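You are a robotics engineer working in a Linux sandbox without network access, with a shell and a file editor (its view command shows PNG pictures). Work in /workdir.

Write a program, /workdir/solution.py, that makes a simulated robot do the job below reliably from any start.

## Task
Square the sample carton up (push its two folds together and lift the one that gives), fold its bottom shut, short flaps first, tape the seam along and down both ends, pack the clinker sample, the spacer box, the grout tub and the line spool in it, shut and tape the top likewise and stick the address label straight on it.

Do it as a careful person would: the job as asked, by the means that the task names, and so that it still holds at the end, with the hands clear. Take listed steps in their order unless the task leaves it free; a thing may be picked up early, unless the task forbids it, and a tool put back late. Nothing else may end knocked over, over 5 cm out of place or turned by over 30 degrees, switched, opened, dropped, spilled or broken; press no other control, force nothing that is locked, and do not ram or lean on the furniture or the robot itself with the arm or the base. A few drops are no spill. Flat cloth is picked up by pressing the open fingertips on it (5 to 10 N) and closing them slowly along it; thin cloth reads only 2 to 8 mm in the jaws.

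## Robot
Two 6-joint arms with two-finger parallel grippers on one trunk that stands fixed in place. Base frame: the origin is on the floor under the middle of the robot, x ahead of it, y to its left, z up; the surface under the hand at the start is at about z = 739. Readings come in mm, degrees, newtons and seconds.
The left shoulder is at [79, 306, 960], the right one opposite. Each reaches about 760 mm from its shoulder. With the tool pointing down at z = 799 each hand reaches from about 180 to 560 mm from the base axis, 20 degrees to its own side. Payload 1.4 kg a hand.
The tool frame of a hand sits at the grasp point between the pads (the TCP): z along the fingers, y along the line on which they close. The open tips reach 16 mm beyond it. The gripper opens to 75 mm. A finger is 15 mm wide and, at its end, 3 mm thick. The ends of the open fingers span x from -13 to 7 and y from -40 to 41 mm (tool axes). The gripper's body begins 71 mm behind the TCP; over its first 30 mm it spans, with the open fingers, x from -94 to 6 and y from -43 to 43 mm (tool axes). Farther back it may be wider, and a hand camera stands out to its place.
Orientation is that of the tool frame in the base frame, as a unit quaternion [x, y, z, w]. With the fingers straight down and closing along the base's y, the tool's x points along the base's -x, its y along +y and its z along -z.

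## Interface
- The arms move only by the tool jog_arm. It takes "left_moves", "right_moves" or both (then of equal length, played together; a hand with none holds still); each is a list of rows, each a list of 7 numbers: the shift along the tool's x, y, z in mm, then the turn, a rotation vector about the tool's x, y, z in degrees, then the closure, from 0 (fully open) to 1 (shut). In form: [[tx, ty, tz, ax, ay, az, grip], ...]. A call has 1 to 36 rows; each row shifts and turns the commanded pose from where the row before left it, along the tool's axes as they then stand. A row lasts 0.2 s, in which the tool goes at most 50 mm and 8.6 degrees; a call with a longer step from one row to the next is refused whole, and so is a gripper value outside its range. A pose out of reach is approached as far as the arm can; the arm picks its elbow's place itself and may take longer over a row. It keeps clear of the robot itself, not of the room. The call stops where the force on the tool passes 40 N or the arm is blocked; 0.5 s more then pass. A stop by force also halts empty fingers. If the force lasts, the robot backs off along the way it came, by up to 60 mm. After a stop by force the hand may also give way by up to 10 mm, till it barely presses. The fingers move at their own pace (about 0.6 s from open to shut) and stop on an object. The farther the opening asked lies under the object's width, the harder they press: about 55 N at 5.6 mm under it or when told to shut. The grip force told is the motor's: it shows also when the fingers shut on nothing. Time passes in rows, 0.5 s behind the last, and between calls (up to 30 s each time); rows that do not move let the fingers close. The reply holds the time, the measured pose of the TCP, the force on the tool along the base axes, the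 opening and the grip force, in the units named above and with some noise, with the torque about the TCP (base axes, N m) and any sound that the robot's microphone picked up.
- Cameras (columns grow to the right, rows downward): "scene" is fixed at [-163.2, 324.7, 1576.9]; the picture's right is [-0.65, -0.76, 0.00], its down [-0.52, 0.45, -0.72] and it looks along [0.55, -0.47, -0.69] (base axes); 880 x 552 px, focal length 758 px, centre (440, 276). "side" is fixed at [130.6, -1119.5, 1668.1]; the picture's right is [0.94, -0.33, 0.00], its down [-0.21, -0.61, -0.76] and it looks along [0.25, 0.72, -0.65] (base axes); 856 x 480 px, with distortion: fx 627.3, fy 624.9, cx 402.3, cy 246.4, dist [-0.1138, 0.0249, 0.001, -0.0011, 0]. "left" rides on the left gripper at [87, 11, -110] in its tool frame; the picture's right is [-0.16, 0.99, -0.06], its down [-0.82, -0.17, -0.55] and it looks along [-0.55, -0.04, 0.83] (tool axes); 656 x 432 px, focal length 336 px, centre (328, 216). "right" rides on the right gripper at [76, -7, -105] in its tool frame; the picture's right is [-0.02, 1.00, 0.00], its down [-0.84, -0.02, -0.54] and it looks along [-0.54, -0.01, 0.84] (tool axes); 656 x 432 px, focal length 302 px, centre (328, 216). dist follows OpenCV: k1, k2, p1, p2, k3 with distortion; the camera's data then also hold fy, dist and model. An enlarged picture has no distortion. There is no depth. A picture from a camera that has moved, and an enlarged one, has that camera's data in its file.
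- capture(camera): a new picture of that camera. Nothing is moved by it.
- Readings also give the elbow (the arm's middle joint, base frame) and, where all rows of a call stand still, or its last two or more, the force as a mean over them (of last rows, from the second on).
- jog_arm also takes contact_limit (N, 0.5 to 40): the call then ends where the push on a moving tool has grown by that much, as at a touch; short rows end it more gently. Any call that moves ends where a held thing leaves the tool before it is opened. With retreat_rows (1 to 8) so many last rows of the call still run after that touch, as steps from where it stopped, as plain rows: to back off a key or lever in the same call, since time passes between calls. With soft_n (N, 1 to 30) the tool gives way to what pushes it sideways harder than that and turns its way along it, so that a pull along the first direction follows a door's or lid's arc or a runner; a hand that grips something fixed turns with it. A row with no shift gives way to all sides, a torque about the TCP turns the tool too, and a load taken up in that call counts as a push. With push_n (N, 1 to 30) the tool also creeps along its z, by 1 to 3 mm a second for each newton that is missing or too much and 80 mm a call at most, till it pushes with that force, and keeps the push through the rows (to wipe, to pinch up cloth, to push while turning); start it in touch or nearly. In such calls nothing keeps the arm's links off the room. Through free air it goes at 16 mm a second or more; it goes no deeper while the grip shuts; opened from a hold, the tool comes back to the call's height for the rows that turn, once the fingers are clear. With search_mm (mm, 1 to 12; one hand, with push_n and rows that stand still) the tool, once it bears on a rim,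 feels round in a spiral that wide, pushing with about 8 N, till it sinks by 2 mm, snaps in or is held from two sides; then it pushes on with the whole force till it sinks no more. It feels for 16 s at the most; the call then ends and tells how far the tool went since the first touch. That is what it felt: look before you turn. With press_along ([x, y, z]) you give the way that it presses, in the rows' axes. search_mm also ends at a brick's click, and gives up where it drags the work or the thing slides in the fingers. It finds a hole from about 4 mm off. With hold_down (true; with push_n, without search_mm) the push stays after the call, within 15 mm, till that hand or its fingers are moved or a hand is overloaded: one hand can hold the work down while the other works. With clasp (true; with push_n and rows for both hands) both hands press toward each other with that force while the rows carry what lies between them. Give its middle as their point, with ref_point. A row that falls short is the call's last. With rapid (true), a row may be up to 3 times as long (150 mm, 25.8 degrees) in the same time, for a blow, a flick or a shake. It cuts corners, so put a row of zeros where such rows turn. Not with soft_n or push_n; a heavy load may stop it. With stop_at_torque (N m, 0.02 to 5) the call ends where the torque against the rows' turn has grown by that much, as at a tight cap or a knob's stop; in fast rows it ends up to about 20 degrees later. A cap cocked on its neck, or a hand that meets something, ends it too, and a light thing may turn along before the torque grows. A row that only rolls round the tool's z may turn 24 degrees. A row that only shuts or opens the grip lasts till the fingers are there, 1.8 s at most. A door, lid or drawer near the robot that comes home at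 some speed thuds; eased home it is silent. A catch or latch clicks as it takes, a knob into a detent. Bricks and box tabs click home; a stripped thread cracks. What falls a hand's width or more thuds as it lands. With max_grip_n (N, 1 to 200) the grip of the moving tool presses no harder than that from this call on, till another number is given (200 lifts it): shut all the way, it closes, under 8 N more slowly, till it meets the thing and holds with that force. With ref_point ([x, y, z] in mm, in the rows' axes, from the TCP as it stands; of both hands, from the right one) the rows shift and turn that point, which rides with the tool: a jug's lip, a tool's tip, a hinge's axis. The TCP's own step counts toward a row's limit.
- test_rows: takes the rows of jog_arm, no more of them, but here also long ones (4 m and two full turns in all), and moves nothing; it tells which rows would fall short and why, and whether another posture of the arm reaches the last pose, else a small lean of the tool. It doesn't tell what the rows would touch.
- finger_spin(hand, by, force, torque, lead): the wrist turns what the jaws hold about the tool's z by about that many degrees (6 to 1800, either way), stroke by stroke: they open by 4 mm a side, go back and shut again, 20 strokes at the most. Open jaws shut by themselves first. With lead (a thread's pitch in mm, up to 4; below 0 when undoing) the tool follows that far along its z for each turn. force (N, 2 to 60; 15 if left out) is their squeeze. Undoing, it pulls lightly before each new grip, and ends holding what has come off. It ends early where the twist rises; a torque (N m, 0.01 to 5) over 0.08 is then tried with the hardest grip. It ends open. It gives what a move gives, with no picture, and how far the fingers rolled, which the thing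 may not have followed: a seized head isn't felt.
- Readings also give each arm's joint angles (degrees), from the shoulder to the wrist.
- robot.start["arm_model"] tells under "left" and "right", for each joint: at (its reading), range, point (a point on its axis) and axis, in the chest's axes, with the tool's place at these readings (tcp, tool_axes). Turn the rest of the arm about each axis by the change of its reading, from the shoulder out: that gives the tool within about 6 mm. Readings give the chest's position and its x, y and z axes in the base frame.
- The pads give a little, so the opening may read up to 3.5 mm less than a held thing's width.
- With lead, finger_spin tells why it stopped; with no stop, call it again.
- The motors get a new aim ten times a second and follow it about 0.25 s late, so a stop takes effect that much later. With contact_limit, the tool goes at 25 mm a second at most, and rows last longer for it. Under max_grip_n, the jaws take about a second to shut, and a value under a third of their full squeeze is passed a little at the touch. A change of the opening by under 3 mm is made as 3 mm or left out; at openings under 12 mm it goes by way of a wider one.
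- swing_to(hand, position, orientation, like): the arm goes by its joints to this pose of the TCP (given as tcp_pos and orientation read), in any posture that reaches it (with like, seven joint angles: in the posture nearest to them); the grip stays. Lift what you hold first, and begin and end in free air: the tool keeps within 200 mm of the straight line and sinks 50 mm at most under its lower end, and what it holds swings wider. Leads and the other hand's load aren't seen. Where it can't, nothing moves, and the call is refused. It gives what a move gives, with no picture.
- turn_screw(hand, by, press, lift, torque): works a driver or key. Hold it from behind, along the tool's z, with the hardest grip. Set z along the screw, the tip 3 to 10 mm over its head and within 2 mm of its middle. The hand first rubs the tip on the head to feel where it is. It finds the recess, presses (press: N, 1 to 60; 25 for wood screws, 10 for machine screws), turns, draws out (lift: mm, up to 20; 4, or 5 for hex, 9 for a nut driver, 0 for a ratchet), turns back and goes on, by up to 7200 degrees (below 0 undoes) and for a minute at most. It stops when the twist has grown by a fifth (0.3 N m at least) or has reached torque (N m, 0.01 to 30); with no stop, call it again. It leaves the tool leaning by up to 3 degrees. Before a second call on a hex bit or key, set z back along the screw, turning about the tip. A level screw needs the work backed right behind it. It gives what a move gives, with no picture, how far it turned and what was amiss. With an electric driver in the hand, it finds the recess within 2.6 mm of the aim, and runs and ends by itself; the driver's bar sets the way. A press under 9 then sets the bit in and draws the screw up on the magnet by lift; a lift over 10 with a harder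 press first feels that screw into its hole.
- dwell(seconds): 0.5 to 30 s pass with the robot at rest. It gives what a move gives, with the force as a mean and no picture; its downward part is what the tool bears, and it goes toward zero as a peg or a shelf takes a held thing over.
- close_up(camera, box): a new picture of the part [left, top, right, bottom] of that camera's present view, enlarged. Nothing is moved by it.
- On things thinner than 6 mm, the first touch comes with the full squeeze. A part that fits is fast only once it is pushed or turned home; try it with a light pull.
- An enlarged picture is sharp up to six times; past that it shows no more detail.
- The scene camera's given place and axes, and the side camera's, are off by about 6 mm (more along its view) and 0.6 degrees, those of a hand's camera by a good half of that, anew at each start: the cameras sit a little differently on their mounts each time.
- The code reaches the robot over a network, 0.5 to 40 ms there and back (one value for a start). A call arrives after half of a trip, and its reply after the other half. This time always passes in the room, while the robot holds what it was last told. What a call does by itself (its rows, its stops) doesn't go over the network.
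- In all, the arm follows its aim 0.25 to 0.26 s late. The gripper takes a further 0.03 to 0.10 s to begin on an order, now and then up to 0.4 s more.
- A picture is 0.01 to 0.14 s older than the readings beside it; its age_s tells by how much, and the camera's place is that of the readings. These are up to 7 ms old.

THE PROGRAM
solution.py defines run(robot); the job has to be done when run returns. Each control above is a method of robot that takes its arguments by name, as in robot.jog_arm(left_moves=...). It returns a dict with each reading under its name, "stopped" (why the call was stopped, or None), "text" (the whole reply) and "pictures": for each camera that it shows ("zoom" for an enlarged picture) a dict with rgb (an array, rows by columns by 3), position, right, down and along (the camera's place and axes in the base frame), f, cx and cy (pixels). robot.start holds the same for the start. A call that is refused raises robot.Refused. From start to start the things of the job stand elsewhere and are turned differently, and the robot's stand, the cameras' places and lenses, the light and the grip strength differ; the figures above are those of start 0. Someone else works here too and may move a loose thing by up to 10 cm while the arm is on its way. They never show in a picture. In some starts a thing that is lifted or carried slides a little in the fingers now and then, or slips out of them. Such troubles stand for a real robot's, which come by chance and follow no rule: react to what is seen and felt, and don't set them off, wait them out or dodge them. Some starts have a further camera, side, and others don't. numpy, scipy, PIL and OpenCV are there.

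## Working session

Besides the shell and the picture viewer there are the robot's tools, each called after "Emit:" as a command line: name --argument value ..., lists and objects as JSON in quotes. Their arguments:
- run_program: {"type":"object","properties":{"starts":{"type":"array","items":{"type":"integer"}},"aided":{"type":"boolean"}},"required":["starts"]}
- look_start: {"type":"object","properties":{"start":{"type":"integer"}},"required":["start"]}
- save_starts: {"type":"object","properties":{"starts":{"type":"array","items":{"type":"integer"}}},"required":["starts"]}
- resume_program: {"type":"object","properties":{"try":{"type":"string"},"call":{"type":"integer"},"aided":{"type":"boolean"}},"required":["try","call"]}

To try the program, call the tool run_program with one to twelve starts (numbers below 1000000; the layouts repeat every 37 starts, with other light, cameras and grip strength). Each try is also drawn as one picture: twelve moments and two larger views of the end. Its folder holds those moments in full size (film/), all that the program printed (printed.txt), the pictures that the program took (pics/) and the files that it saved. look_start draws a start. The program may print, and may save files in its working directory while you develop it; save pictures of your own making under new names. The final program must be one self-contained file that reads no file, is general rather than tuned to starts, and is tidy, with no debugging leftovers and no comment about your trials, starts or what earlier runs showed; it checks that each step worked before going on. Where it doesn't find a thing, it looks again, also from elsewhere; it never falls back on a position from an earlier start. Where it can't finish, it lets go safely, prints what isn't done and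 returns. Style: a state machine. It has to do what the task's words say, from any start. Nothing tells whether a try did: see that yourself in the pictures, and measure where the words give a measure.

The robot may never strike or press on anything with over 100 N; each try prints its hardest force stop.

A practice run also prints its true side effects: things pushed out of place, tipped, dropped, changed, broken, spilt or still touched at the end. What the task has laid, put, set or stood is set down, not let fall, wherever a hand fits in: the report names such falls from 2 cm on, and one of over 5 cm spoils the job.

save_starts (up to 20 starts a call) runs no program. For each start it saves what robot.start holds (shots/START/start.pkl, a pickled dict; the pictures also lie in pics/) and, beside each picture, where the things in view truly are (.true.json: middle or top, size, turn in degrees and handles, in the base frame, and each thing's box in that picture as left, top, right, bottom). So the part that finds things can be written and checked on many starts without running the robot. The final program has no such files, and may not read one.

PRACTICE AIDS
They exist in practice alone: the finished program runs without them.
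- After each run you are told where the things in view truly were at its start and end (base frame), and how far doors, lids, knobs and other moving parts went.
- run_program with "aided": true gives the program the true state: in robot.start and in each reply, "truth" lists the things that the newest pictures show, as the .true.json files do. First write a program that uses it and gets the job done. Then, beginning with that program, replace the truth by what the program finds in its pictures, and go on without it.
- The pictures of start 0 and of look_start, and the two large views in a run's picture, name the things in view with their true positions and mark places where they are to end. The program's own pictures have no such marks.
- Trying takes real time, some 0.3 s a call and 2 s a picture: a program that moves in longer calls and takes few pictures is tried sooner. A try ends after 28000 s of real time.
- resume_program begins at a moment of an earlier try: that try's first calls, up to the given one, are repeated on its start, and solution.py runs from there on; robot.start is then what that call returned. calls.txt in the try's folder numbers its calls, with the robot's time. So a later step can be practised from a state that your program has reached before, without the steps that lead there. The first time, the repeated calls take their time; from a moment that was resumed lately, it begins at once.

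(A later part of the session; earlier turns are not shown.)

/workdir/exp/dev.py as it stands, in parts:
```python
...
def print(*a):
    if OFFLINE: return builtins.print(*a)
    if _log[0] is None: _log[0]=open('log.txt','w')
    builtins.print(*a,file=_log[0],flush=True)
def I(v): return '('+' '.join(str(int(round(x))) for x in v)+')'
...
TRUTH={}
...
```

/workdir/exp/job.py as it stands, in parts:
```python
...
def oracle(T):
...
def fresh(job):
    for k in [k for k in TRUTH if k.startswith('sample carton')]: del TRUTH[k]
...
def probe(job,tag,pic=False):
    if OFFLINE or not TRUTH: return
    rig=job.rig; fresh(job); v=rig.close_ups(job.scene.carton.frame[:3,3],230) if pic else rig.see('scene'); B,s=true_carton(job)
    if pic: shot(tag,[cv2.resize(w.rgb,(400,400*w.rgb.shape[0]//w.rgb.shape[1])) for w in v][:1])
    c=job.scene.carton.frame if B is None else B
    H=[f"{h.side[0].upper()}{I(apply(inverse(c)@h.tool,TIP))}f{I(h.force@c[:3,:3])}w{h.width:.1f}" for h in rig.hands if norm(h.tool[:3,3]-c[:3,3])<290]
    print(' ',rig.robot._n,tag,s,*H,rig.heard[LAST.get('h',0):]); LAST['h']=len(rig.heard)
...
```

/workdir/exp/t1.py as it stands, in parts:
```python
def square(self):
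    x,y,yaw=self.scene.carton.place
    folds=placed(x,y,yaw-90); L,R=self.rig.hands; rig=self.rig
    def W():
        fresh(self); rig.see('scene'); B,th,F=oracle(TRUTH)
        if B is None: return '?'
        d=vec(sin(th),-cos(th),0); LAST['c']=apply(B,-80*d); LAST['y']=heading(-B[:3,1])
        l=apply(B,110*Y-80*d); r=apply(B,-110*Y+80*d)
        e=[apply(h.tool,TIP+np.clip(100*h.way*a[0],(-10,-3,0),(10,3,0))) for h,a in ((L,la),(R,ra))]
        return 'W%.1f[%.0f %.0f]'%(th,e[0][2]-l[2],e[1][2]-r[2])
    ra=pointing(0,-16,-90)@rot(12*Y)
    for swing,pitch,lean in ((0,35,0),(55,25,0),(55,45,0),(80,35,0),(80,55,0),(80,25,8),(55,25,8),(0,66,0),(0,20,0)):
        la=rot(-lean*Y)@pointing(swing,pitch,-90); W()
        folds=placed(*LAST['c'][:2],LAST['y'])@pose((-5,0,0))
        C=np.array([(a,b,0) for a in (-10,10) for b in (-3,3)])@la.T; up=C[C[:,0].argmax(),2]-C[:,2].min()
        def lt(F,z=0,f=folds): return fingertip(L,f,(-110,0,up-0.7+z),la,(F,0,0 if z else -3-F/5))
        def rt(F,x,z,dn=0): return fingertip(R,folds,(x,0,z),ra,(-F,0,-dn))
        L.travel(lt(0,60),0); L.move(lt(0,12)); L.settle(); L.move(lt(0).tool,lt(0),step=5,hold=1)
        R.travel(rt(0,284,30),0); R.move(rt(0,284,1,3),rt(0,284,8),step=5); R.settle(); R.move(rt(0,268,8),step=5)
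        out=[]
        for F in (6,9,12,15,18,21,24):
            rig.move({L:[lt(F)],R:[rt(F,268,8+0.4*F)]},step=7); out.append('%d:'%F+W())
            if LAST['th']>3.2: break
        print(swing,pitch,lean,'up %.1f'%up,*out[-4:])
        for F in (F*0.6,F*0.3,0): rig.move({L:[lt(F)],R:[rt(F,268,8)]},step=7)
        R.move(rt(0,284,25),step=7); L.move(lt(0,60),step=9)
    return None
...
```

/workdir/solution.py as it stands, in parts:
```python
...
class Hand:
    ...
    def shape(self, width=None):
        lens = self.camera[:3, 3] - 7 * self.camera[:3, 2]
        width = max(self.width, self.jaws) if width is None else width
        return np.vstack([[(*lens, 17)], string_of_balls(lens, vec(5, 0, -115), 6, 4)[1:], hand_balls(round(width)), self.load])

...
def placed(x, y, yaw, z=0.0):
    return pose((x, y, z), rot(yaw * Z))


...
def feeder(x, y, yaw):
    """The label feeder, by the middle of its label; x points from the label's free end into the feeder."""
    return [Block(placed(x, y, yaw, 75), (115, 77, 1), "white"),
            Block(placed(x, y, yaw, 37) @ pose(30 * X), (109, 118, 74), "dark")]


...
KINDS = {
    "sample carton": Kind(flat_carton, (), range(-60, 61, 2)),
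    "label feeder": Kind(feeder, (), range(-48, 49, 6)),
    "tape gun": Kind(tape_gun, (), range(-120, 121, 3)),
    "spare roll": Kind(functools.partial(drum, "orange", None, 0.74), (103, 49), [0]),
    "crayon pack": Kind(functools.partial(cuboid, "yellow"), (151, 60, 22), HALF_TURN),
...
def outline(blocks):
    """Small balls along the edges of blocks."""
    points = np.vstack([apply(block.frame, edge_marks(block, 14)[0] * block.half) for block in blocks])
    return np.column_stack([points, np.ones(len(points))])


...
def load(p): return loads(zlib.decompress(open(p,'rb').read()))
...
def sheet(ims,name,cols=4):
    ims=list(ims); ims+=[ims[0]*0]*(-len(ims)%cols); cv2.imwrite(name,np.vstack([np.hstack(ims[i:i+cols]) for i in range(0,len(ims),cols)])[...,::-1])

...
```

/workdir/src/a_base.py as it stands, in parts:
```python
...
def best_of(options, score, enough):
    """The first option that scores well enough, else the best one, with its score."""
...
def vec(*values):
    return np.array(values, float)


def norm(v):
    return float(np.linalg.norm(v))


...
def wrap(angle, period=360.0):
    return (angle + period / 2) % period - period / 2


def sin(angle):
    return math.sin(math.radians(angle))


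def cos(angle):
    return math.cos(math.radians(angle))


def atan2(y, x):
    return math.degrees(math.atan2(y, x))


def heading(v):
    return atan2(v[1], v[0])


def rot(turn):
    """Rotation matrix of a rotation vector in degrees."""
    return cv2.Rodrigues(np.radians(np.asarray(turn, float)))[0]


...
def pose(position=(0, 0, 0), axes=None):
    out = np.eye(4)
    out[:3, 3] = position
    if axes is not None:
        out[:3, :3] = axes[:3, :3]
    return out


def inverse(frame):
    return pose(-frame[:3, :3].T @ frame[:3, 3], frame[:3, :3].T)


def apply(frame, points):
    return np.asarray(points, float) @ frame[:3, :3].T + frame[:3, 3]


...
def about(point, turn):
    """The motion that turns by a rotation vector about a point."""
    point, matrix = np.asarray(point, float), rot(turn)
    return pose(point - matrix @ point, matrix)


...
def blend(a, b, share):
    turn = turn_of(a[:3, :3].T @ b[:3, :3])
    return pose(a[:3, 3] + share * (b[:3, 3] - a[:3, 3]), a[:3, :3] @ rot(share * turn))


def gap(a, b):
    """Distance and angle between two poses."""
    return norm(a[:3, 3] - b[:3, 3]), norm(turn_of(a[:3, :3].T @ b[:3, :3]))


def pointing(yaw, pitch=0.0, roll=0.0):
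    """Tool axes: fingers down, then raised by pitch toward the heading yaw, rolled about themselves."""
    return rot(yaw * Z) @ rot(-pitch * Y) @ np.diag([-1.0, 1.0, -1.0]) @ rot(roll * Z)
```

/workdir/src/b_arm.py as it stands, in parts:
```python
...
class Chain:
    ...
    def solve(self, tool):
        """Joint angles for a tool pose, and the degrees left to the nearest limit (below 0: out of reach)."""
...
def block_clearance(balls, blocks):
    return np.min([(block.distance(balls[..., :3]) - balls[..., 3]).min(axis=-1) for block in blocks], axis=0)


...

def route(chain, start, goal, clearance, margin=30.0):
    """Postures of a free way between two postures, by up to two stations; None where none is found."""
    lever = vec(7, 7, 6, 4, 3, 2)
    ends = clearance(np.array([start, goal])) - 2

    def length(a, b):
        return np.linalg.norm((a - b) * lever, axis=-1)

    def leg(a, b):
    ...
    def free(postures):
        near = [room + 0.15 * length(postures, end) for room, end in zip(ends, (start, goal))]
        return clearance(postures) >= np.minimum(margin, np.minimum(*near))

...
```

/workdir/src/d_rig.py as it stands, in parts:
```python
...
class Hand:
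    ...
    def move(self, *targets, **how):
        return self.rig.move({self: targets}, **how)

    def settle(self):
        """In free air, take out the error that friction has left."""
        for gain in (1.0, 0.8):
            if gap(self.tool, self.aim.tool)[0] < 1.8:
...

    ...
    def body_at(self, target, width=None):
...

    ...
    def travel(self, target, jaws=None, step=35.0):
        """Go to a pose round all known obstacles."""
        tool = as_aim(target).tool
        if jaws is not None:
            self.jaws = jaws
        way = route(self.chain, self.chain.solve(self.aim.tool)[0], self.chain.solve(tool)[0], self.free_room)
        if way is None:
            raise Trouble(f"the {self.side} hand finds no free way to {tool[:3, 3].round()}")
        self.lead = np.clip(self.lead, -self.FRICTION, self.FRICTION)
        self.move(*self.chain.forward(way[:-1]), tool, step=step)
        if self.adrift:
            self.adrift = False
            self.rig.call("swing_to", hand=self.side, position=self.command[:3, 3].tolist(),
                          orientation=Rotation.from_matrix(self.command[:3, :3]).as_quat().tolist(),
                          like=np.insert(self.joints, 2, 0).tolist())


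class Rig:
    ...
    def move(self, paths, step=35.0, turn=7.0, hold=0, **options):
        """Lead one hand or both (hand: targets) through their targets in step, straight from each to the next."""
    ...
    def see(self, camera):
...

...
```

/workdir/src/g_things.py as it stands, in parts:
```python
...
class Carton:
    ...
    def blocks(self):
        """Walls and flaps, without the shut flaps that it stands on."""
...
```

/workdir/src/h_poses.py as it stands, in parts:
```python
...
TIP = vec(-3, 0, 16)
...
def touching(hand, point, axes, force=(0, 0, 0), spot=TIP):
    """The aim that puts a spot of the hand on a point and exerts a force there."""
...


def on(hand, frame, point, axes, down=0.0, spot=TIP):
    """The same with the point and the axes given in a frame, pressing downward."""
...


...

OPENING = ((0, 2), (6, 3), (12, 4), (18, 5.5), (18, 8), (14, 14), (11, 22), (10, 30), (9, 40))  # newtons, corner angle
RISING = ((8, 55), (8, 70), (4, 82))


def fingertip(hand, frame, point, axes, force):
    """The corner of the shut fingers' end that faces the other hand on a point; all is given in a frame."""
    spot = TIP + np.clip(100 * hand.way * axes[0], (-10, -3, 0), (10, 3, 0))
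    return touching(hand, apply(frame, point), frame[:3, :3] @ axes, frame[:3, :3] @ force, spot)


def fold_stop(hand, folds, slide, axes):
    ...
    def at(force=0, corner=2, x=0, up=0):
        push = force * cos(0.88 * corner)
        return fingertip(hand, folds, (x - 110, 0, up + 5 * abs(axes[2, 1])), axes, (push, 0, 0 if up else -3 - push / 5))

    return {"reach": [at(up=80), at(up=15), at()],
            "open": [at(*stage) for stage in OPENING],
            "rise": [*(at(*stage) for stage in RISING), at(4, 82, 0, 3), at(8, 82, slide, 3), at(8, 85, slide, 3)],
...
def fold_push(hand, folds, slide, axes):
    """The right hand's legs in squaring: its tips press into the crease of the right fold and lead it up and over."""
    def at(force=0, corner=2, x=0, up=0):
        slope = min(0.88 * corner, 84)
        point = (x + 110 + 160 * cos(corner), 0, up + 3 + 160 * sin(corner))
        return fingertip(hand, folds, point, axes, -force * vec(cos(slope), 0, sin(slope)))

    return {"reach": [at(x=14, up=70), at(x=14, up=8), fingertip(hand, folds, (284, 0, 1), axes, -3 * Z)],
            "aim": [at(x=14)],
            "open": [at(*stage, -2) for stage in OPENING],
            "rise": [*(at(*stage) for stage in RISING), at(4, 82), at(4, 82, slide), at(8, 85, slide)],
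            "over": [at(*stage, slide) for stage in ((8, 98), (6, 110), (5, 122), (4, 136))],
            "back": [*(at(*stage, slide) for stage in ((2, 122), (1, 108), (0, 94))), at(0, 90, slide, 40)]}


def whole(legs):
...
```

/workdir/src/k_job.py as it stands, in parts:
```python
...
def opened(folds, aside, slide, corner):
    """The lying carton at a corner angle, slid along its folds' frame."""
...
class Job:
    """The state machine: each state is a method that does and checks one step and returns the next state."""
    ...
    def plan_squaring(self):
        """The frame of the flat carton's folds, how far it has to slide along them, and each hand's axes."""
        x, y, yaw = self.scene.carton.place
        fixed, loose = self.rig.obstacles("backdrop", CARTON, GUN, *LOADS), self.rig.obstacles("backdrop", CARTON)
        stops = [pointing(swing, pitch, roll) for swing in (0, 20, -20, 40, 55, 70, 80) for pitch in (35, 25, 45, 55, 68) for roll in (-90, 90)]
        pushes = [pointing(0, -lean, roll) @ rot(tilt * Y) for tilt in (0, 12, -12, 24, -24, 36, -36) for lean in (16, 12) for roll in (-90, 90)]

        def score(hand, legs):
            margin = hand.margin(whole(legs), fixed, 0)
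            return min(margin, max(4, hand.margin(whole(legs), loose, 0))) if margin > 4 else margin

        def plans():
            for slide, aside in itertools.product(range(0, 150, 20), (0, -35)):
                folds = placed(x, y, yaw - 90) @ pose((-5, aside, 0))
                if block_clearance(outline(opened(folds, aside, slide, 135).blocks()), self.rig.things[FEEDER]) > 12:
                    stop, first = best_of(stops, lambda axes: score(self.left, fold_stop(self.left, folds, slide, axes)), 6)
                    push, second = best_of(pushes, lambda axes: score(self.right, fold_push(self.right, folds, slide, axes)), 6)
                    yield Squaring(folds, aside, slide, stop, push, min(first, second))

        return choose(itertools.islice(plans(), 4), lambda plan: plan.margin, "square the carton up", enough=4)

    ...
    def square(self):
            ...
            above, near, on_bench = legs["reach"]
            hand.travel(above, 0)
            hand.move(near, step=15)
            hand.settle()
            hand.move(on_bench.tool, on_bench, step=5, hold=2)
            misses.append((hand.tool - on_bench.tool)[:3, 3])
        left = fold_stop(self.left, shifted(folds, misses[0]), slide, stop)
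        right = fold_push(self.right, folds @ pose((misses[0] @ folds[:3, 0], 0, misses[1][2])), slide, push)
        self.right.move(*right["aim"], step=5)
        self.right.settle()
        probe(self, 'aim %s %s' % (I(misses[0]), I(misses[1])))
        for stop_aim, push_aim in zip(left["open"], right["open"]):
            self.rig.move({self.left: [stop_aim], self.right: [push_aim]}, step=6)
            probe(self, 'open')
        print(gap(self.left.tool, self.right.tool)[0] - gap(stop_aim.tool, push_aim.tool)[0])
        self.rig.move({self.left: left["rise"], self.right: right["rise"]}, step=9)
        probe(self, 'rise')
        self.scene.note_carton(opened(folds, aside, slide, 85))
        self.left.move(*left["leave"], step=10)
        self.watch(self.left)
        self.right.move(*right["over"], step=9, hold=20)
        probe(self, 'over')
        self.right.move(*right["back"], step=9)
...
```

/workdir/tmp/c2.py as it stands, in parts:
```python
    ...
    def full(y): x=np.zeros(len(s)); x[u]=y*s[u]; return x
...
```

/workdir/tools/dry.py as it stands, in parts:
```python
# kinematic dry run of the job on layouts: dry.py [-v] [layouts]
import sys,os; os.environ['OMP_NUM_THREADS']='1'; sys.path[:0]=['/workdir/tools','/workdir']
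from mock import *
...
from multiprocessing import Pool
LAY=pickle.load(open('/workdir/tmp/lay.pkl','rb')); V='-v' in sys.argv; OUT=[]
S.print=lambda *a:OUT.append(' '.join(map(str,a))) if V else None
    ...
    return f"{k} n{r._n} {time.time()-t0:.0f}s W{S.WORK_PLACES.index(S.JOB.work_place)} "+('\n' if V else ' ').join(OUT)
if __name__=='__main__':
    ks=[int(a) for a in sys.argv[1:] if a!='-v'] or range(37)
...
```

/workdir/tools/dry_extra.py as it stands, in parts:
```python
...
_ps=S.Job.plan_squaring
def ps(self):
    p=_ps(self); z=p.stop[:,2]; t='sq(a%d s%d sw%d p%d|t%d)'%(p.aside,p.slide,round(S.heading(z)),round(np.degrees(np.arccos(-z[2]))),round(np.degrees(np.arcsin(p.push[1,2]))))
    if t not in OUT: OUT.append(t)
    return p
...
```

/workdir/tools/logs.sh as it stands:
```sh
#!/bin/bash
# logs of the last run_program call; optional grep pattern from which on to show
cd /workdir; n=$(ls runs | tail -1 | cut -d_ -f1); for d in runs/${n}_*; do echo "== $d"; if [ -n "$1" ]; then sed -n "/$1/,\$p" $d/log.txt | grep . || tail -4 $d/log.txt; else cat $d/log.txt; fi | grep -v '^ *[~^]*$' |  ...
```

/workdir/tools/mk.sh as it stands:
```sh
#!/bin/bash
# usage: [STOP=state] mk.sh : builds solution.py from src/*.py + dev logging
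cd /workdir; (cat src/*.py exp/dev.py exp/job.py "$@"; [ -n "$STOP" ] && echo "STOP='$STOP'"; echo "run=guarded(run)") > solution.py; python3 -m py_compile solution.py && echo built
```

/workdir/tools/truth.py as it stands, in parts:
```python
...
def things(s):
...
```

```bash
cd /workdir && sed -i 's/ra=pointing(0,-16,-90)@rot(12\*Y)/ra=self.plan_squaring().push/; s/        L.travel(lt(0,60),0);/        if L.margin([lt(0),lt(0,60)],self.rig.obstacles(CARTON,"backdrop"),0)<0: print(swing,pitch,"no"); continue\n        L.travel(lt(0,60),0);/' exp/t1.py && tools/mk.sh exp/t1.py
```

```text
built
```

Emit:
run_program --starts '[14]' --aided true

```text
start 14: the program ran to its end; ended at 303 s after 310 calls; force stops 0; side effects: none; picture: runs/064_start14/film.png
truly, at the start (base frame, mm): sample carton middle [432.0, -266.0, 742.0], turned -80.0 degrees; clinker sample middle [327.0, -41.0, 753.0], turned 177.0 degrees; sample carton inside top [388.0, -274.0, 823.0], turned -80.0 degrees; spacer box middle [397.0, 111.0, 756.0], turned -123.0 degrees; grout tub middle [464.0, 24.0, 758.0], turned 41.0 degrees; line spool middle [493.0, 159.0, 757.0], turned -103.0 degrees; address label middle [575.0, 39.0, 815.0], turned -86.0 degrees; sample carton left bottom flap middle [340.0, -252.0, 748.0], turned to 0.0 degrees (shut 90.0, open 0.0); sample carton front bottom flap middle [342.0, -282.0, 742.0], turned to 0.0 degrees (shut 90.0, open 0.0); sample carton left wall middle [426.0, -236.0, 748.0], turned to 2.0 degrees (shut 90.0, open 0.0); sample carton left top flap middle [512.0, -220.0, 748.0], turned to 0.0 degrees (shut 90.0, open 0.0); sample carton front top flap middle [521.0, -249.0, 742.0], turned to 0.0 degrees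 (shut 90.0, open 0.0); sample carton back bottom flap middle [371.0, -440.0, 751.0], turned to 0.0 degrees (shut 90.0, open 0.0); sample carton back wall middle [461.0, -423.0, 751.0], turned to 178.0 degrees (shut 90.0, open 0.0); crayon pack middle [510.0, 259.0, 752.0], turned 5.0 degrees; sample carton back top flap middle [550.0, -406.0, 751.0], turned to 0.0 degrees (shut 90.0, open 0.0)
truly, at the end (base frame, mm): clinker sample middle [327.0, -41.0, 753.0], turned 177.0 degrees; sample carton inside top [381.0, -240.0, 823.0], turned -80.0 degrees; spacer box middle [397.0, 111.0, 756.0], turned -123.0 degrees; grout tub middle [464.0, 24.0, 758.0], turned 41.0 degrees; line spool middle [493.0, 159.0, 757.0], turned -103.0 degrees; address label middle [575.0, 39.0, 815.0], turned -86.0 degrees; sample carton right wall middle [459.0, -419.0, 744.0], turned to 2.0 degrees (shut 90.0, open 0.0); sample carton left wall middle [419.0, -203.0, 748.0], turned to 2.0 degrees (shut 90.0, open 0.0); sample carton back wall middle [454.0, -389.0, 751.0], turned to 178.0 degrees (shut 90.0, open 0.0); sample carton left bottom flap middle [333.0, -218.0, 748.0], turned to 0.0 degrees (shut 90.0, open 0.0); sample carton right top flap middle [545.0, -403.0, 744.0], turned to -0.0 degrees (shut 90.0, open 0.0); sample carton right bottom flap middle [373.0, -435.0, 744.0], turned to -0.0 degrees (shut 90.0, open 0.0); red tape gun middle [514.0, -642.0, 769.0], turned -12.0 degrees; sample carton left top flap middle [505.0, -187.0, 748.0], turned to 0.0 degrees (shut 90.0, open 0.0); sample carton back top flap middle [544.0, -373.0, 751.0], turned to 0.0 degrees (shut 90.0, open 0.0); sample carton back bottom flap middle [364.0, -406.0, 751.0], turned to 0.0 degrees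 (shut 90.0, open 0.0)
truly, parts that move: sample carton left bottom flap turns from 90 (shut) to 0 (open) degrees: 0 at the start, 0 to 0 on the way, 0 at the end; sample carton front bottom flap turns from 90 (shut) to 0 (open) degrees: 0 at the start, 0 to 0 on the way, 0 at the end; sample carton left wall turns from 90 (shut) to 0 (open) degrees: 2 at the start, 2 to 6.1 on the way, 2 at the end; sample carton left top flap turns from 90 (shut) to 0 (open) degrees: 0 at the start, 0 to 0 on the way, 0 at the end; sample carton front top flap turns from 90 (shut) to 0 (open) degrees: 0 at the start, 0 to 0 on the way, 0 at the end; sample carton back bottom flap turns from 90 (shut) to 0 (open) degrees: 0 at the start, 0 to 0 on the way, 0 at the end; sample carton back wall turns from 90 (shut) to 0 (open) degrees: 178 at the start, 173.9 to 178 on the way, 178 at the end; sample carton back top flap turns from 90 (shut) to 0 (open) degrees: 0 at the start, 0 to 0 on the way, 0 at the end
```

```bash
cd /workdir && tools/logs.sh
```

```text
== runs/064_start14
1 SURVEY
  gauge (8 1 0) 0.4 resid 1.2 W (425, -270, 23) ['scene', 'side']
0 35 0 up 3.4 6:W2.0[-0 1] 9:W2.1[0 2] 12:W4.8[1 1]
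55 25 0 up 2.5 6:W2.0[-1 1] 9:W2.0[-0 1] 12:W3.3[0 1]
55 45 0 up 4.2 6:W2.0[-0 1] 9:W2.7[-0 1] 12:W3.5[1 2]
80 35 no
80 55 no
80 25 no
55 25 8 up 5.2 9:W2.0[2 -3] 12:W2.0[2 -2] 15:W2.0[2 -3] 18:W6.1[4 -2]
0 66 no
0 20 0 up 2.1 6:W2.0[-2 1] 9:W2.0[0 2] 12:W3.7[-0 1]
```

```bash
cd /workdir && sed -i "s/'sq(a%d s%d sw%d p%d|t%d)'%(p.aside/'sq(%s a%d s%d sw%d p%d|t%d)'%('+-'[int(p.stop[0,0]<-0.01)],p.aside/" tools/dry_extra.py && STOP=stand tools/mk.sh && python3 tools/dry.py 10 3 19 17 22 11 33 28
```

```text
built
10 n30 2s W0 sq(- a0 s40 sw55 p25|t0)
3 n31 2s W5 sq(- a0 s20 sw80 p35|t0)
19 n30 2s W0 sq(- a0 s40 sw80 p35|t0)
17 n23 4s W0 sq(- a0 s20 sw70 p35|t0) FAIL square>watch>travel: the left hand finds no free way to [357.  10. 313.]
22 n24 4s W2 sq(- a0 s20 sw70 p35|t-12) FAIL square>watch>travel: the left hand finds no free way to [311. -77. 261.]
11 n18 1s W2 sq(- a0 s20 sw80 p55|t0) L:sam FAIL clear>park: there is no room to set the spacer box aside
33 n64 3s W5 sq(- a0 s60 sw80 p55|t0) L:box sq(+ a0 s60 sw0 p35|t0) R:gun sq(+ a0 s60 sw0 p35|t12)
28 n30 2s W1 sq(- a0 s0 sw55 p35|t0)
```

```bash
cd /workdir
python3 - <<'EOF'
p='src/h_poses.py'; s=open(p).read()
s=s.replace('''OPENING = ((0, 2), (6, 3), (12, 4), (18, 5.5), (18, 8), (14, 14), (11, 22), (10, 30), (9, 40))  # newtons, corner angle
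RISING = ((8, 55), (8, 70), (4, 82))


def fingertip(hand, frame, point, axes, force):
    """The corner of the shut fingers' end that faces the other hand on a point; all is given in a frame."""
    spot = TIP + np.clip(100 * hand.way * axes[0], (-10, -3, 0), (10, 3, 0))
    return touching(hand, apply(frame, point), frame[:3, :3] @ axes, frame[:3, :3] @ force, spot)
''','''OPENING = ((0, 2), (6, 2.8), (12, 3.7), (17, 4.5), (21, 6), (18, 9), (14, 14), (11, 22), (10, 32), (9, 44))  # newtons, degrees
RISING = ((8, 57), (8, 70), (4, 82))


def foremost(hand, axes):
    """From the middle of the shut fingers' end to its corner or edge that faces the other hand."""
    return np.clip(100 * hand.way * axes[0], (-10, -3, 0), (10, 3, 0))


def pokes(hand, leans):
    """Tool axes in which nothing but that corner or edge meets a fold, the plainest first."""
    flanks = np.array([(x, y, -12) for x in (-23, 10) for y in (-5, 5)])
    for swing, tilt, lean, roll in itertools.product((0, 20, -20, 40, 60), (0, 12, -12, 24, -24, 36, -36, 50, -50, 62, -62), leans, (-90, 90)):
        axes = pointing(hand.way * swing, hand.way * lean, roll) @ rot(tilt * Y)
        if (hand.way * (flanks - foremost(hand, axes)) @ axes[0]).max() < -0.4:
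            yield axes


def fingertip(hand, frame, point, axes, force):
    """That corner or edge on a point, or as low over it as the bench allows; all is given in a frame."""
    spot = foremost(hand, axes)
    lowest = axes[2] @ spot + np.abs(axes[2]) @ (10, 3, 0) - 0.7
    return touching(hand, apply(frame, np.maximum(point, (-math.inf, -math.inf, lowest))), frame[:3, :3] @ axes,
                    frame[:3, :3] @ force, TIP + spot)
''')
s=s.replace('''        push = force * cos(0.88 * corner)
        return fingertip(hand, folds, (x - 110, 0, up + 5 * abs(axes[2, 1])), axes, (push, 0, 0 if up else -3 - push / 5))

    return {"reach": [at(up=80), at(up=15), at()],
''','''        push, on_bench = force * cos(0.88 * corner), not up and axes[2] @ foremost(hand, axes) > 1
        return fingertip(hand, folds, (x - 110, 0, up + 3), axes, (push, 0, -(3 + push / 5) * on_bench))

    return {"reach": [at(up=80), at(up=12), fingertip(hand, folds, (-110, 0, 0), axes, -3 * Z)],
            "aim": [at()],
''')
s=s.replace("(284, 0, 1), axes","(284, 0, 0), axes")
open(p,'w').write(s)
p='src/k_job.py'; s=open(p).read()
a=s.index('        stops = ['); b=s.index('        def plans()')
s=s[:a]+'''
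        def score(hand, way, folds, aside, slide, axes):
            legs = way(hand, folds, slide, axes)
            margin = hand.margin(legs["reach"], fixed, 0)
            if margin > -3:
                body = hand.body_at(legs["rise"][-1], 0)
                margin = min(hand.margin(whole(legs), fixed, 0), block_clearance(body[body[:, 3] > 8], opened(folds, aside, slide, 85).blocks()) + 3)
            return min(margin, max(4, hand.margin(whole(legs), loose, 0))) if margin > 4 else margin

'''+s[b:]
a=s.index('                    stop, first = best_of'); b=s.index('                    yield Squaring')
s=s[:a]+'''                    (stop, first), (push, second) = (
                        best_of(pokes(hand, leans), functools.partial(score, hand, way, folds, aside, slide), 6)
                        for hand, way, leans in ((self.left, fold_stop, (35, 45, 25, 60, 16)), (self.right, fold_push, (16, 12, 24))))
'''+s[b:]
s=s.replace('''        self.right.move(*right["aim"], step=5)
        self.right.settle()
''','''        for hand, legs in ((self.left, left), (self.right, right)):
            hand.move(*legs["aim"], step=5)
            hand.settle()
''')
s=s.replace("print(gap(self.left.tool, self.right.tool)[0] - gap(stop_aim.tool, push_aim.tool)[0])","print('span %.1f' % (norm(apply(self.left.tool - self.right.tool, TIP)) - norm(apply(stop_aim.tool - push_aim.tool, TIP))))")
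s=s.replace("            probe(self, 'open')\n","        probe(self, 'open')\n")
open(p,'w').write(s)
p='src/b_arm.py'; s=open(p).read()
s=s.replace('def route(chain, start, goal, clearance, margin=30.0):','def route(chain, start, goal, clearance, margin):')
s=s.replace('near = [room + 0.15 * length','near = [room + margin / 200 * length')
open(p,'w').write(s)
p='src/d_rig.py'; s=open(p).read()
s=s.replace('''        way = route(self.chain, self.chain.solve(self.aim.tool)[0], self.chain.solve(tool)[0], self.free_room)
        if way is None:
''','''        for margin in (30, 12):
            way = route(self.chain, self.chain.solve(self.aim.tool)[0], self.chain.solve(tool)[0], self.free_room, margin)
            if way is not None:
                break
        else:
''')
open(p,'w').write(s)
p='tools/dry_extra.py'; s=open(p).read()
a=s.index('    p=_ps(self); z='); b=s.index('    if t not in OUT')
s=s[:a]+'''    p=_ps(self); f=lambda A:'%d/%d/%d'%(round(S.wrap(S.heading(A[:,1]),180)),round(np.degrees(np.arcsin(abs(A[2,1])))),round(S.atan2(A[2,0],-A[2,2])))
    t='sq(a%d s%d %s %s)'%(p.aside,p.slide,f(p.stop),f(p.push))
'''+s[b:]
open(p,'w').write(s)
EOF
STOP=stand tools/mk.sh && python3 tools/dry.py
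```

```text
built
0 n54 4s W2 sq(a0 s0 0/35/0 0/16/-24) R:gun
1 n67 6s W3 sq(a0 s0 0/35/12 0/16/-36) L:box R:gun
2 n0 2s W1 [square the car -21 r#2/28:cam-bench] FAIL clear>ps>plan_squaring: no room
3 n46 6s W5 sq(a-35 s20 0/35/-50 0/16/0) [2] L:box
4 n52 2s W0 sq(a0 s0 0/35/0 0/12/0) R:gun sq(a0 s0 0/35/0 0/16/0)
5 n38 21s W0 sq(a0 s20 20/45/-36 0/16/0) L:sam R:box FAIL square>travel: the right hand finds no free way to [ 389. -419.   93.]
6 n69 7s W5 sq(a0 s80 0/45/24 0/16/-24) L:tub sq(a0 s80 0/45/0 0/16/-24) R:gun
7 n51 4s W0 sq(a0 s20 0/35/0 0/16/-12) L:sam
8 n49 4s W1 sq(a0 s20 -20/25/-36 0/16/-12) L:box
9 n70 10s W0 sq(a0 s20 40/60/-36 0/16/-12) L:box R:gun
10 n35 13s W0 [square the car -2 l#1/22:fing-feeder] sq(a-35 s40 40/60/-36 0/16/0) [square the car -2 l#1/22:fing-feeder]
11 n18 4s W2 sq(a-35 s20 40/60/-36 0/16/0) L:sam FAIL clear>park: there is no room to set the spacer box aside
12 n64 8s W2 sq(a0 s20 0/35/-50 0/16/0) L:sam L:box
13 n34 1s W1 sq(a0 s0 0/35/0 0/16/-36)
14 n33 1s W5 sq(a0 s0 0/35/0 0/16/-24)
15 n52 8s W2 sq(a0 s80 60/60/0 0/16/-36) R:gun
16 n71 10s W1 sq(a0 s40 40/60/-36 0/16/-12) L:box R:gun
17 n49 5s W0 sq(a0 s20 -20/25/-36 0/16/0) L:box
18 n0 4s W1 [square the car -15 l#21/22:far] FAIL clear>ps>plan_squaring: no room
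19 n0 4s W0 [square the car -5 l#1/22:palm-feeder] FAIL clear>ps>plan_squaring: no room
20 n35 4s W4 sq(a0 s0 0/35/-24 0/24/-50) L:spo L:tub sq(a0 s0 0/60/0 0/24/-50) FAIL clear>park: there is no room to set the clinker sample aside
21 n51 4s W0 sq(a0 s20 20/35/-24 0/16/-12) R:gun
22 n34 11s W2 [square the car 3 l#2/22:motor-feeder] sq(a0 s20 0/35/-50 -20/12/0) [square the car 3 l#2/22:motor-feeder]
23 n33 1s W0 sq(a0 s40 0/35/0 0/16/0)
24 n17 2s W4 sq(a0 s0 20/25/0 0/24/-50) R:box FAIL clear>park: there is no room to set the clinker sample aside
25 n52 7s W0 sq(a0 s60 60/45/-12 0/12/0) R:gun
26 n53 4s W3 sq(a0 s0 0/35/0 0/16/0) R:gun
27 n32 2s W3 sq(a0 s80 0/35/-12 0/16/-12)
28 n34 5s W1 sq(a-35 s0 40/60/-24 0/16/0)
29 n34 6s W0 sq(a0 s0 0/45/-24 0/16/-36) L:sam L:spo FAIL clear>shift_gun: there is no room for the tape gun
30 n0 2s W2 [square the car -165 r#0/28:far] FAIL clear>ps>plan_squaring: no room
31 n18 1s W0 sq(a0 s0 0/35/0 0/24/-50) L:tub FAIL clear>park: there is no room to set the clinker sample aside
32 n35 4s W2 sq(a0 s60 60/45/-12 0/16/0)
33 n67 6s W5 sq(a0 s60 0/35/0 0/12/0) L:box R:gun sq(a0 s60 0/35/0 0/16/-12)
34 n71 7s W5 sq(a0 s40 20/45/0 0/16/-12) L:tub R:gun
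35 n33 1s W0 sq(a0 s40 0/35/-24 0/16/0)
36 n69 6s W1 sq(a0 s0 0/35/0 0/16/-12) L:box R:gun
```

```bash
cd /workdir && cat > tools/draw.py <<'EOF'
import sys; sys.path[:0]=['/workdir/tools','/workdir']
import solution as S, numpy as np, cv2, pickle
LAY=pickle.load(open('/workdir/tmp/lay.pkl','rb')); K=0.3
def px(p): return (int((470-p[1])*K),int((780-p[0])*K))
def draw(things,edge,title,balls=()):
    im=np.full((int(740*K),int(1380*K),3),255,np.uint8)
    cv2.line(im,px(S.apply(edge,(0,-900,0))),px(S.apply(edge,(0,900,0))),(0,0,0))
    cv2.line(im,px(S.apply(edge,(400,-900,0))),px(S.apply(edge,(400,900,0))),(180,180,180))
    for y in (-300,300): cv2.circle(im,px((62,y)),int(500*K),(200,200,255))
    for b in balls: cv2.circle(im,px(b),int(b[3]*K),(200,240,200),-1)
    for n,B in things.items():
        if n in('bench','backdrop'): continue
        for b in B:
            P=np.array([px(p) for p in S.outline([b])[:,:3]]); cv2.polylines(im,[cv2.convexHull(P)],True,(0,0,255) if 'gun' in n else (0,90,160) if 'carton' in n else (255,0,0) if n in S.LOADS else (0,0,0))
    cv2.putText(im,title,(3,14),0,0.5,(0,0,0)); cv2.rectangle(im,(0,0),im.shape[1::-1],(0,0,0)); return im
if __name__=='__main__':
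    ims=[]
    for k in map(int,sys.argv[1:]):
        L=LAY[k]; ims.append(draw({n:S.KINDS[n].shape(*L[n]) for n in S.KINDS if n!='crayon pack' or L[n][1]>L['label feeder'][1]+120},S.placed(*L['edge']),str(k))[...,::-1])
    S.sheet(ims,'/workdir/tmp/m.png',3)
EOF
python3 tools/draw.py 2 18 19 30 10 22 11 20 24 29 31 5
```

```text
(no output)
```

View /workdir/tmp/m.png

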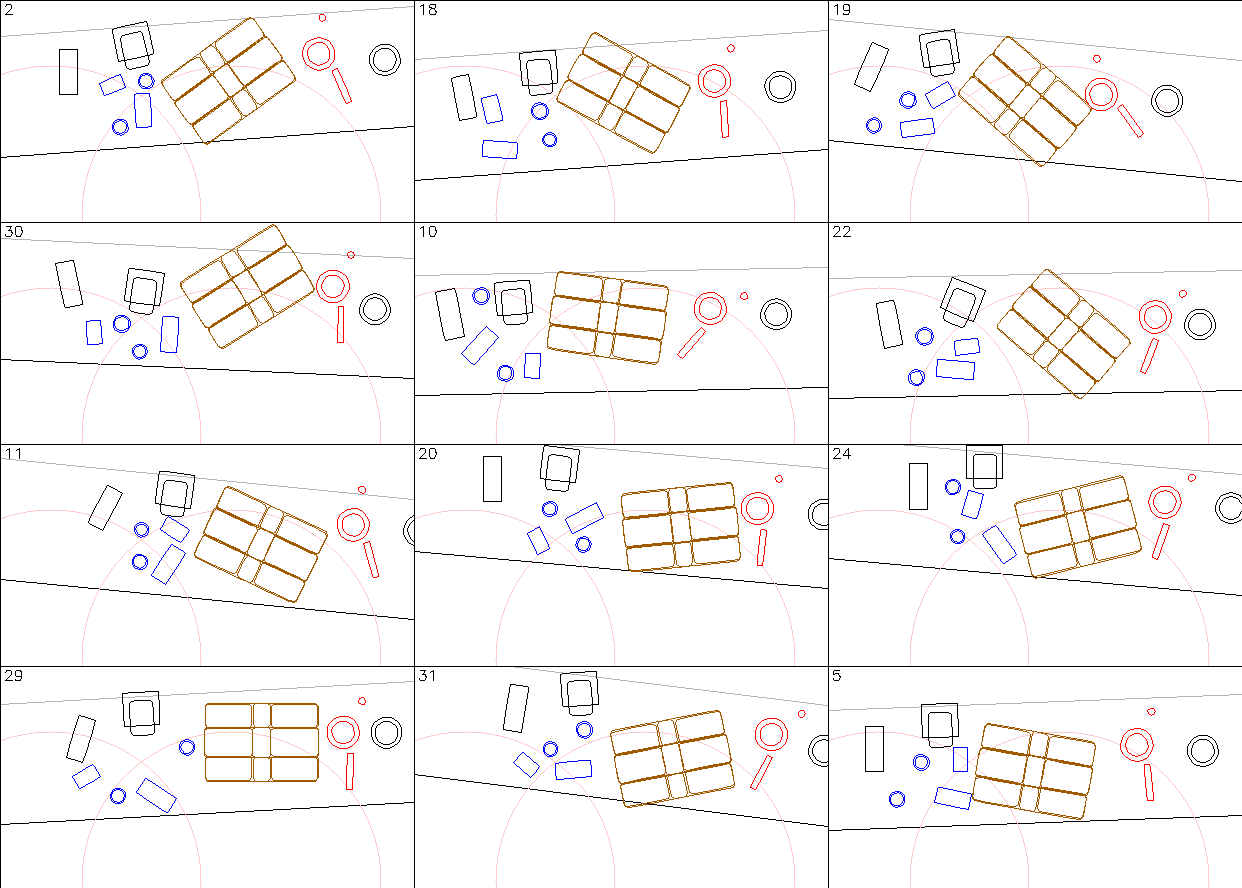

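```bash
cd /workdir && cat > exp/t1.py <<'EOF'
def square(self):
    L,R=self.rig.hands; rig=self.rig
    def now():
        fresh(self); rig.see('scene'); rig.see('side'); B,th,F=oracle(TRUTH); d=vec(sin(th),-cos(th),0)
        return placed(*apply(B,-80*d)[:2],heading(B[:3,1]))
    def trial(tag,spots,width,pitch,F,move):
        A=now(); M=A@about((0,-80,0),move[2]*Z)@pose((*move[:2],0))
        def at(h,fr,up,f): 
            return on(h,fr,(*spots[h],11+up),pointing(0 if h is R else -50,pitch if h is R else 35),f,vec(7 if pitch or h is L else -3,0,16))
        for h in spots: h.travel(at(h,A,40,0),width); h.move(at(h,A,0,0),step=8)
        rig.move({h:[at(h,A,0,F)] for h in spots},step=6)
        rig.move({h:[at(h,blend(A,M,s),0,F) for s in (0.5,1)] for h in spots},step=8,turn=3,hold=2)
        D=inverse(A@pose((0,-80,0)))@now()@pose((0,-80,0))
        print(tag,width,pitch,F,move,'->',I(D[:2,3]),'%.1f'%heading(D[:,0]),[I((h.tool-h.aim.tool)[:3,3]) for h in spots])
        rig.move({h:[at(h,M,0,0),at(h,M,40,0)] for h in spots},step=8)
    trial('R',{R:(0,-80)},75,0,8,(-50,0,0))
    trial('R',{R:(0,-80)},75,0,8,(0,-30,0))
    trial('R',{R:(0,-80)},75,0,10,(0,0,15))
    trial('R',{R:(0,-80)},75,35,8,(40,0,0))
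    trial('R',{R:(0,-80)},75,35,8,(-40,0,0))
    trial('LR',{R:(0,-170),L:(0,30)},75,20,6,(0,0,-12))
    trial('LR',{R:(-30,-170),L:(-30,30)},0,20,6,(20,0,12))
Job.square=square; Job.clear=lambda self: self.square
EOF
tools/mk.sh exp/t1.py
```

```text
built
```

Emit:
run_program --starts '[10]' --aided true

```text
start 10: the program ran to its end; ended at 153 s after 120 calls; force stops 0; side effects: none; picture: runs/065_start10/film.png
truly, at the start (base frame, mm): sample carton middle [472.0, -97.0, 751.0], turned -98.0 degrees; clinker sample middle [367.0, 250.0, 763.0], turned -42.0 degrees; sample carton inside top [428.0, -92.0, 833.0], turned -98.0 degrees; spacer box middle [301.0, 75.0, 766.0], turned 179.0 degrees; grout tub middle [533.0, 246.0, 770.0], turned 175.0 degrees; line spool middle [276.0, 165.0, 768.0], turned 136.0 degrees; address label middle [497.0, 136.0, 825.0], turned -85.0 degrees; sample carton left bottom flap middle [390.0, -56.0, 758.0], turned to 0.0 degrees (shut 90.0, open 0.0); sample carton front bottom flap middle [382.0, -85.0, 751.0], turned to 0.0 degrees (shut 90.0, open 0.0); sample carton back bottom flap middle [361.0, -244.0, 761.0], turned to 0.0 degrees (shut 90.0, open 0.0); sample carton left wall middle [476.0, -67.0, 758.0], turned to 2.0 degrees (shut 90.0, open 0.0); sample carton right bottom flap middle [361.0, -274.0, 754.0], turned to -0.0 degrees (shut 90.0, open 0.0); label feeder middle [523.0, 138.0, 787.0], turned -85.0 degrees; sample carton back wall middle [451.0, -256.0, 761.0], turned to 178.0 degrees (shut 90.0, open 0.0); crayon pack middle [472.0, 350.0, 761.0], turned 11.0 degrees; sample carton right wall middle [447.0, -286.0, 754.0], turned to 2.0 degrees (shut 90.0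, open 0.0)
truly, at the end (base frame, mm): sample carton middle [472.0, -97.0, 751.0], turned -98.0 degrees; clinker sample middle [367.0, 250.0, 763.0], turned -42.0 degrees; sample carton inside top [428.0, -92.0, 833.0], turned -98.0 degrees; spacer box middle [301.0, 75.0, 766.0], turned 179.0 degrees; grout tub middle [533.0, 246.0, 770.0], turned 175.0 degrees; line spool middle [276.0, 165.0, 768.0], turned 136.0 degrees; address label middle [497.0, 136.0, 825.0], turned -85.0 degrees; red tape gun middle [446.0, -516.0, 779.0], turned -39.0 degrees; crayon pack middle [472.0, 350.0, 761.0], turned 11.0 degrees; sample carton right bottom flap middle [361.0, -274.0, 754.0], turned to -0.0 degrees (shut 90.0, open 0.0); sample carton back bottom flap middle [361.0, -244.0, 761.0], turned to 0.0 degrees (shut 90.0, open 0.0); sample carton right wall middle [447.0, -286.0, 754.0], turned to 2.0 degrees (shut 90.0, open 0.0); sample carton back wall middle [451.0, -256.0, 761.0], turned to 178.0 degrees (shut 90.0, open 0.0); sample carton right top flap middle [534.0, -297.0, 754.0], turned to -0.0 degrees (shut 90.0, open 0.0); spare tape roll middle [449.0, -688.0, 774.0], turned -89.0 degrees; sample carton back top flap middle [542.0, -268.0, 761.0], turned to 0.0 degrees (shut 90.0, open 0.0)
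truly, parts that move: sample carton left bottom flap turns from 90 (shut) to 0 (open) degrees: 0 at the start, 0 to 0 on the way, 0 at the end; sample carton front bottom flap turns from 90 (shut) to 0 (open) degrees: 0 at the start, 0 to 0 on the way, 0 at the end; sample carton back bottom flap turns from 90 (shut) to 0 (open) degrees: 0 at the start, 0 to 0 on the way, 0 at the end; sample carton left wall turns from 90 (shut) to 0 (open) degrees: 2 at the start, 2 to 2 on the way, 2 at the end; sample carton right bottom flap turns from 90 (shut) to 0 (open) degrees: -0 at the start, -0 to -0 on the way, -0 at the end; sample carton back wall turns from 90 (shut) to 0 (open) degrees: 178 at the start, 178 to 178 on the way, 178 at the end; sample carton right wall turns from 90 (shut) to 0 (open) degrees: 2 at the start, 2 to 2 on the way, 2 at the end; sample carton right top flap turns from 90 (shut) to 0 (open) degrees: -0 at the start, -0 to -0 on the way, -0 at the end
```

```bash
cd /workdir && tools/logs.sh
```

```text
== runs/065_start10
1 SURVEY
  gauge (-1 4 0) 0.6 resid 2.1 W (490, -195, 31) ['scene', 'side']
  File "solution.py", line 576, in move
    gaps = [gap(*(hand.command_for(hand.readings_for(a.tool), a) for a in (hand.aim, aim)))
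  File "solution.py", line 576, in <genexpr>
    gaps = [gap(*(hand.command_for(hand.readings_for(a.tool), a) for a in (hand.aim, aim)))
  File "solution.py", line 460, in readings_for
    raise Trouble(f"the {self.side} hand cannot reach {tool[:3, 3].round()}")
<run_path>.Trouble: the right hand cannot reach [ 528. -134.   71.]
```

```bash
cd /workdir && sed -i 's/heading(B\[:3,1\]))$/heading(B[:3,1])-90)/; s/^    def now():/    def now():\n        if OFFLINE: return placed(*self.scene.carton.place)/' exp/t1.py && tools/mk.sh exp/t1.py && python3 tools/dry.py 10
```

```text
built
10 n41 1s W0 
```

Emit:
run_program --starts '[10]' --aided true

```text
start 10: the program ran to its end; ended at 254 s after 228 calls; force stops 0; side effects: none; picture: runs/066_start10/film.png
truly, at the start (base frame, mm): sample carton middle [472.0, -97.0, 751.0], turned -98.0 degrees; clinker sample middle [367.0, 250.0, 763.0], turned -42.0 degrees; sample carton inside top [428.0, -92.0, 833.0], turned -98.0 degrees; spacer box middle [301.0, 75.0, 766.0], turned 179.0 degrees; grout tub middle [533.0, 246.0, 770.0], turned 175.0 degrees; line spool middle [276.0, 165.0, 768.0], turned 136.0 degrees; address label middle [497.0, 136.0, 825.0], turned -85.0 degrees; sample carton left bottom flap middle [390.0, -56.0, 758.0], turned to 0.0 degrees (shut 90.0, open 0.0); sample carton front bottom flap middle [382.0, -85.0, 751.0], turned to 0.0 degrees (shut 90.0, open 0.0); sample carton back bottom flap middle [361.0, -244.0, 761.0], turned to 0.0 degrees (shut 90.0, open 0.0); sample carton left wall middle [476.0, -67.0, 758.0], turned to 2.0 degrees (shut 90.0, open 0.0); sample carton right bottom flap middle [361.0, -274.0, 754.0], turned to -0.0 degrees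 (shut 90.0, open 0.0); label feeder middle [523.0, 138.0, 787.0], turned -85.0 degrees; sample carton back wall middle [451.0, -256.0, 761.0], turned to 178.0 degrees (shut 90.0, open 0.0); crayon pack middle [472.0, 350.0, 761.0], turned 11.0 degrees; sample carton right wall middle [447.0, -286.0, 754.0], turned to 2.0 degrees (shut 90.0, open 0.0)
truly, at the end (base frame, mm): sample carton middle [462.0, -116.0, 751.0], turned -100.0 degrees; clinker sample middle [367.0, 250.0, 763.0], turned -42.0 degrees; sample carton inside top [418.0, -108.0, 833.0], turned -100.0 degrees; spacer box middle [301.0, 75.0, 766.0], turned 179.0 degrees; grout tub middle [533.0, 246.0, 770.0], turned 175.0 degrees; line spool middle [276.0, 165.0, 768.0], turned 136.0 degrees; address label middle [497.0, 136.0, 825.0], turned -85.0 degrees; sample carton back wall middle [436.0, -273.0, 761.0], turned to 178.0 degrees (shut 90.0, open 0.0); sample carton left wall middle [467.0, -86.0, 758.0], turned to 2.0 degrees (shut 90.0, open 0.0); sample carton right wall middle [431.0, -303.0, 754.0], turned to 2.0 degrees (shut 90.0, open 0.0); sample carton left bottom flap middle [381.0, -71.0, 758.0], turned to 0.0 degrees (shut 90.0, open 0.0); sample carton front bottom flap middle [372.0, -100.0, 751.0], turned to 0.0 degrees (shut 90.0, open 0.0); sample carton back bottom flap middle [346.0, -258.0, 761.0], turned to 0.0 degrees (shut 90.0, open 0.0); sample carton right bottom flap middle [344.0, -288.0, 754.0], turned to -0.0 degrees (shut 90.0, open 0.0); sample carton back top flap middle [526.0, -288.0, 761.0], turned to 0.0 degrees (shut 90.0, open 0.0); sample carton right top flap middle [517.0, -318.0, 754.0], turned to -0.0 degrees (shut 90.0, open 0.0)
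truly, parts that move: sample carton left bottom flap turns from 90 (shut) to 0 (open) degrees: 0 at the start, 0 to 0 on the way, 0 at the end; sample carton front bottom flap turns from 90 (shut) to 0 (open) degrees: 0 at the start, 0 to 0 on the way, 0 at the end; sample carton back bottom flap turns from 90 (shut) to 0 (open) degrees: 0 at the start, 0 to 0 on the way, 0 at the end; sample carton left wall turns from 90 (shut) to 0 (open) degrees: 2 at the start, 2 to 2 on the way, 2 at the end; sample carton right bottom flap turns from 90 (shut) to 0 (open) degrees: -0 at the start, -0 to -0 on the way, -0 at the end; sample carton back wall turns from 90 (shut) to 0 (open) degrees: 178 at the start, 178 to 178 on the way, 178 at the end; sample carton right wall turns from 90 (shut) to 0 (open) degrees: 2 at the start, 2 to 2 on the way, 2 at the end; sample carton right top flap turns from 90 (shut) to 0 (open) degrees: -0 at the start, -0 to -0 on the way, -0 at the end
```

```bash
cd /workdir && tools/logs.sh
```

```text
== runs/066_start10
1 SURVEY
  gauge (0 4 0) 0.6 resid 1.7 W (490, -195, 31) ['scene', 'side']
R 75 0 8 (-50, 0, 0) -> (-12 1) 0.3 ['(31 -2 1)']
R 75 0 8 (0, -30, 0) -> (1 -17) 0.4 ['(2 9 1)']
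R 75 0 10 (0, 0, 15) -> (0 0) 0.6 ['(-5 0 1)']
R 75 35 8 (40, 0, 0) -> (13 2) 1.2 ['(-24 3 0)']
R 75 35 8 (-40, 0, 0) -> (-28 -4) -1.6 ['(6 -2 0)']
LR 75 20 6 (0, 0, -12) -> (2 0) -6.0 ['(7 0 0)', '(-6 3 -4)']
LR 0 20 6 (20, 0, 12) -> (0 1) 0.8 ['(-34 8 0)', '(0 4 -3)']
```

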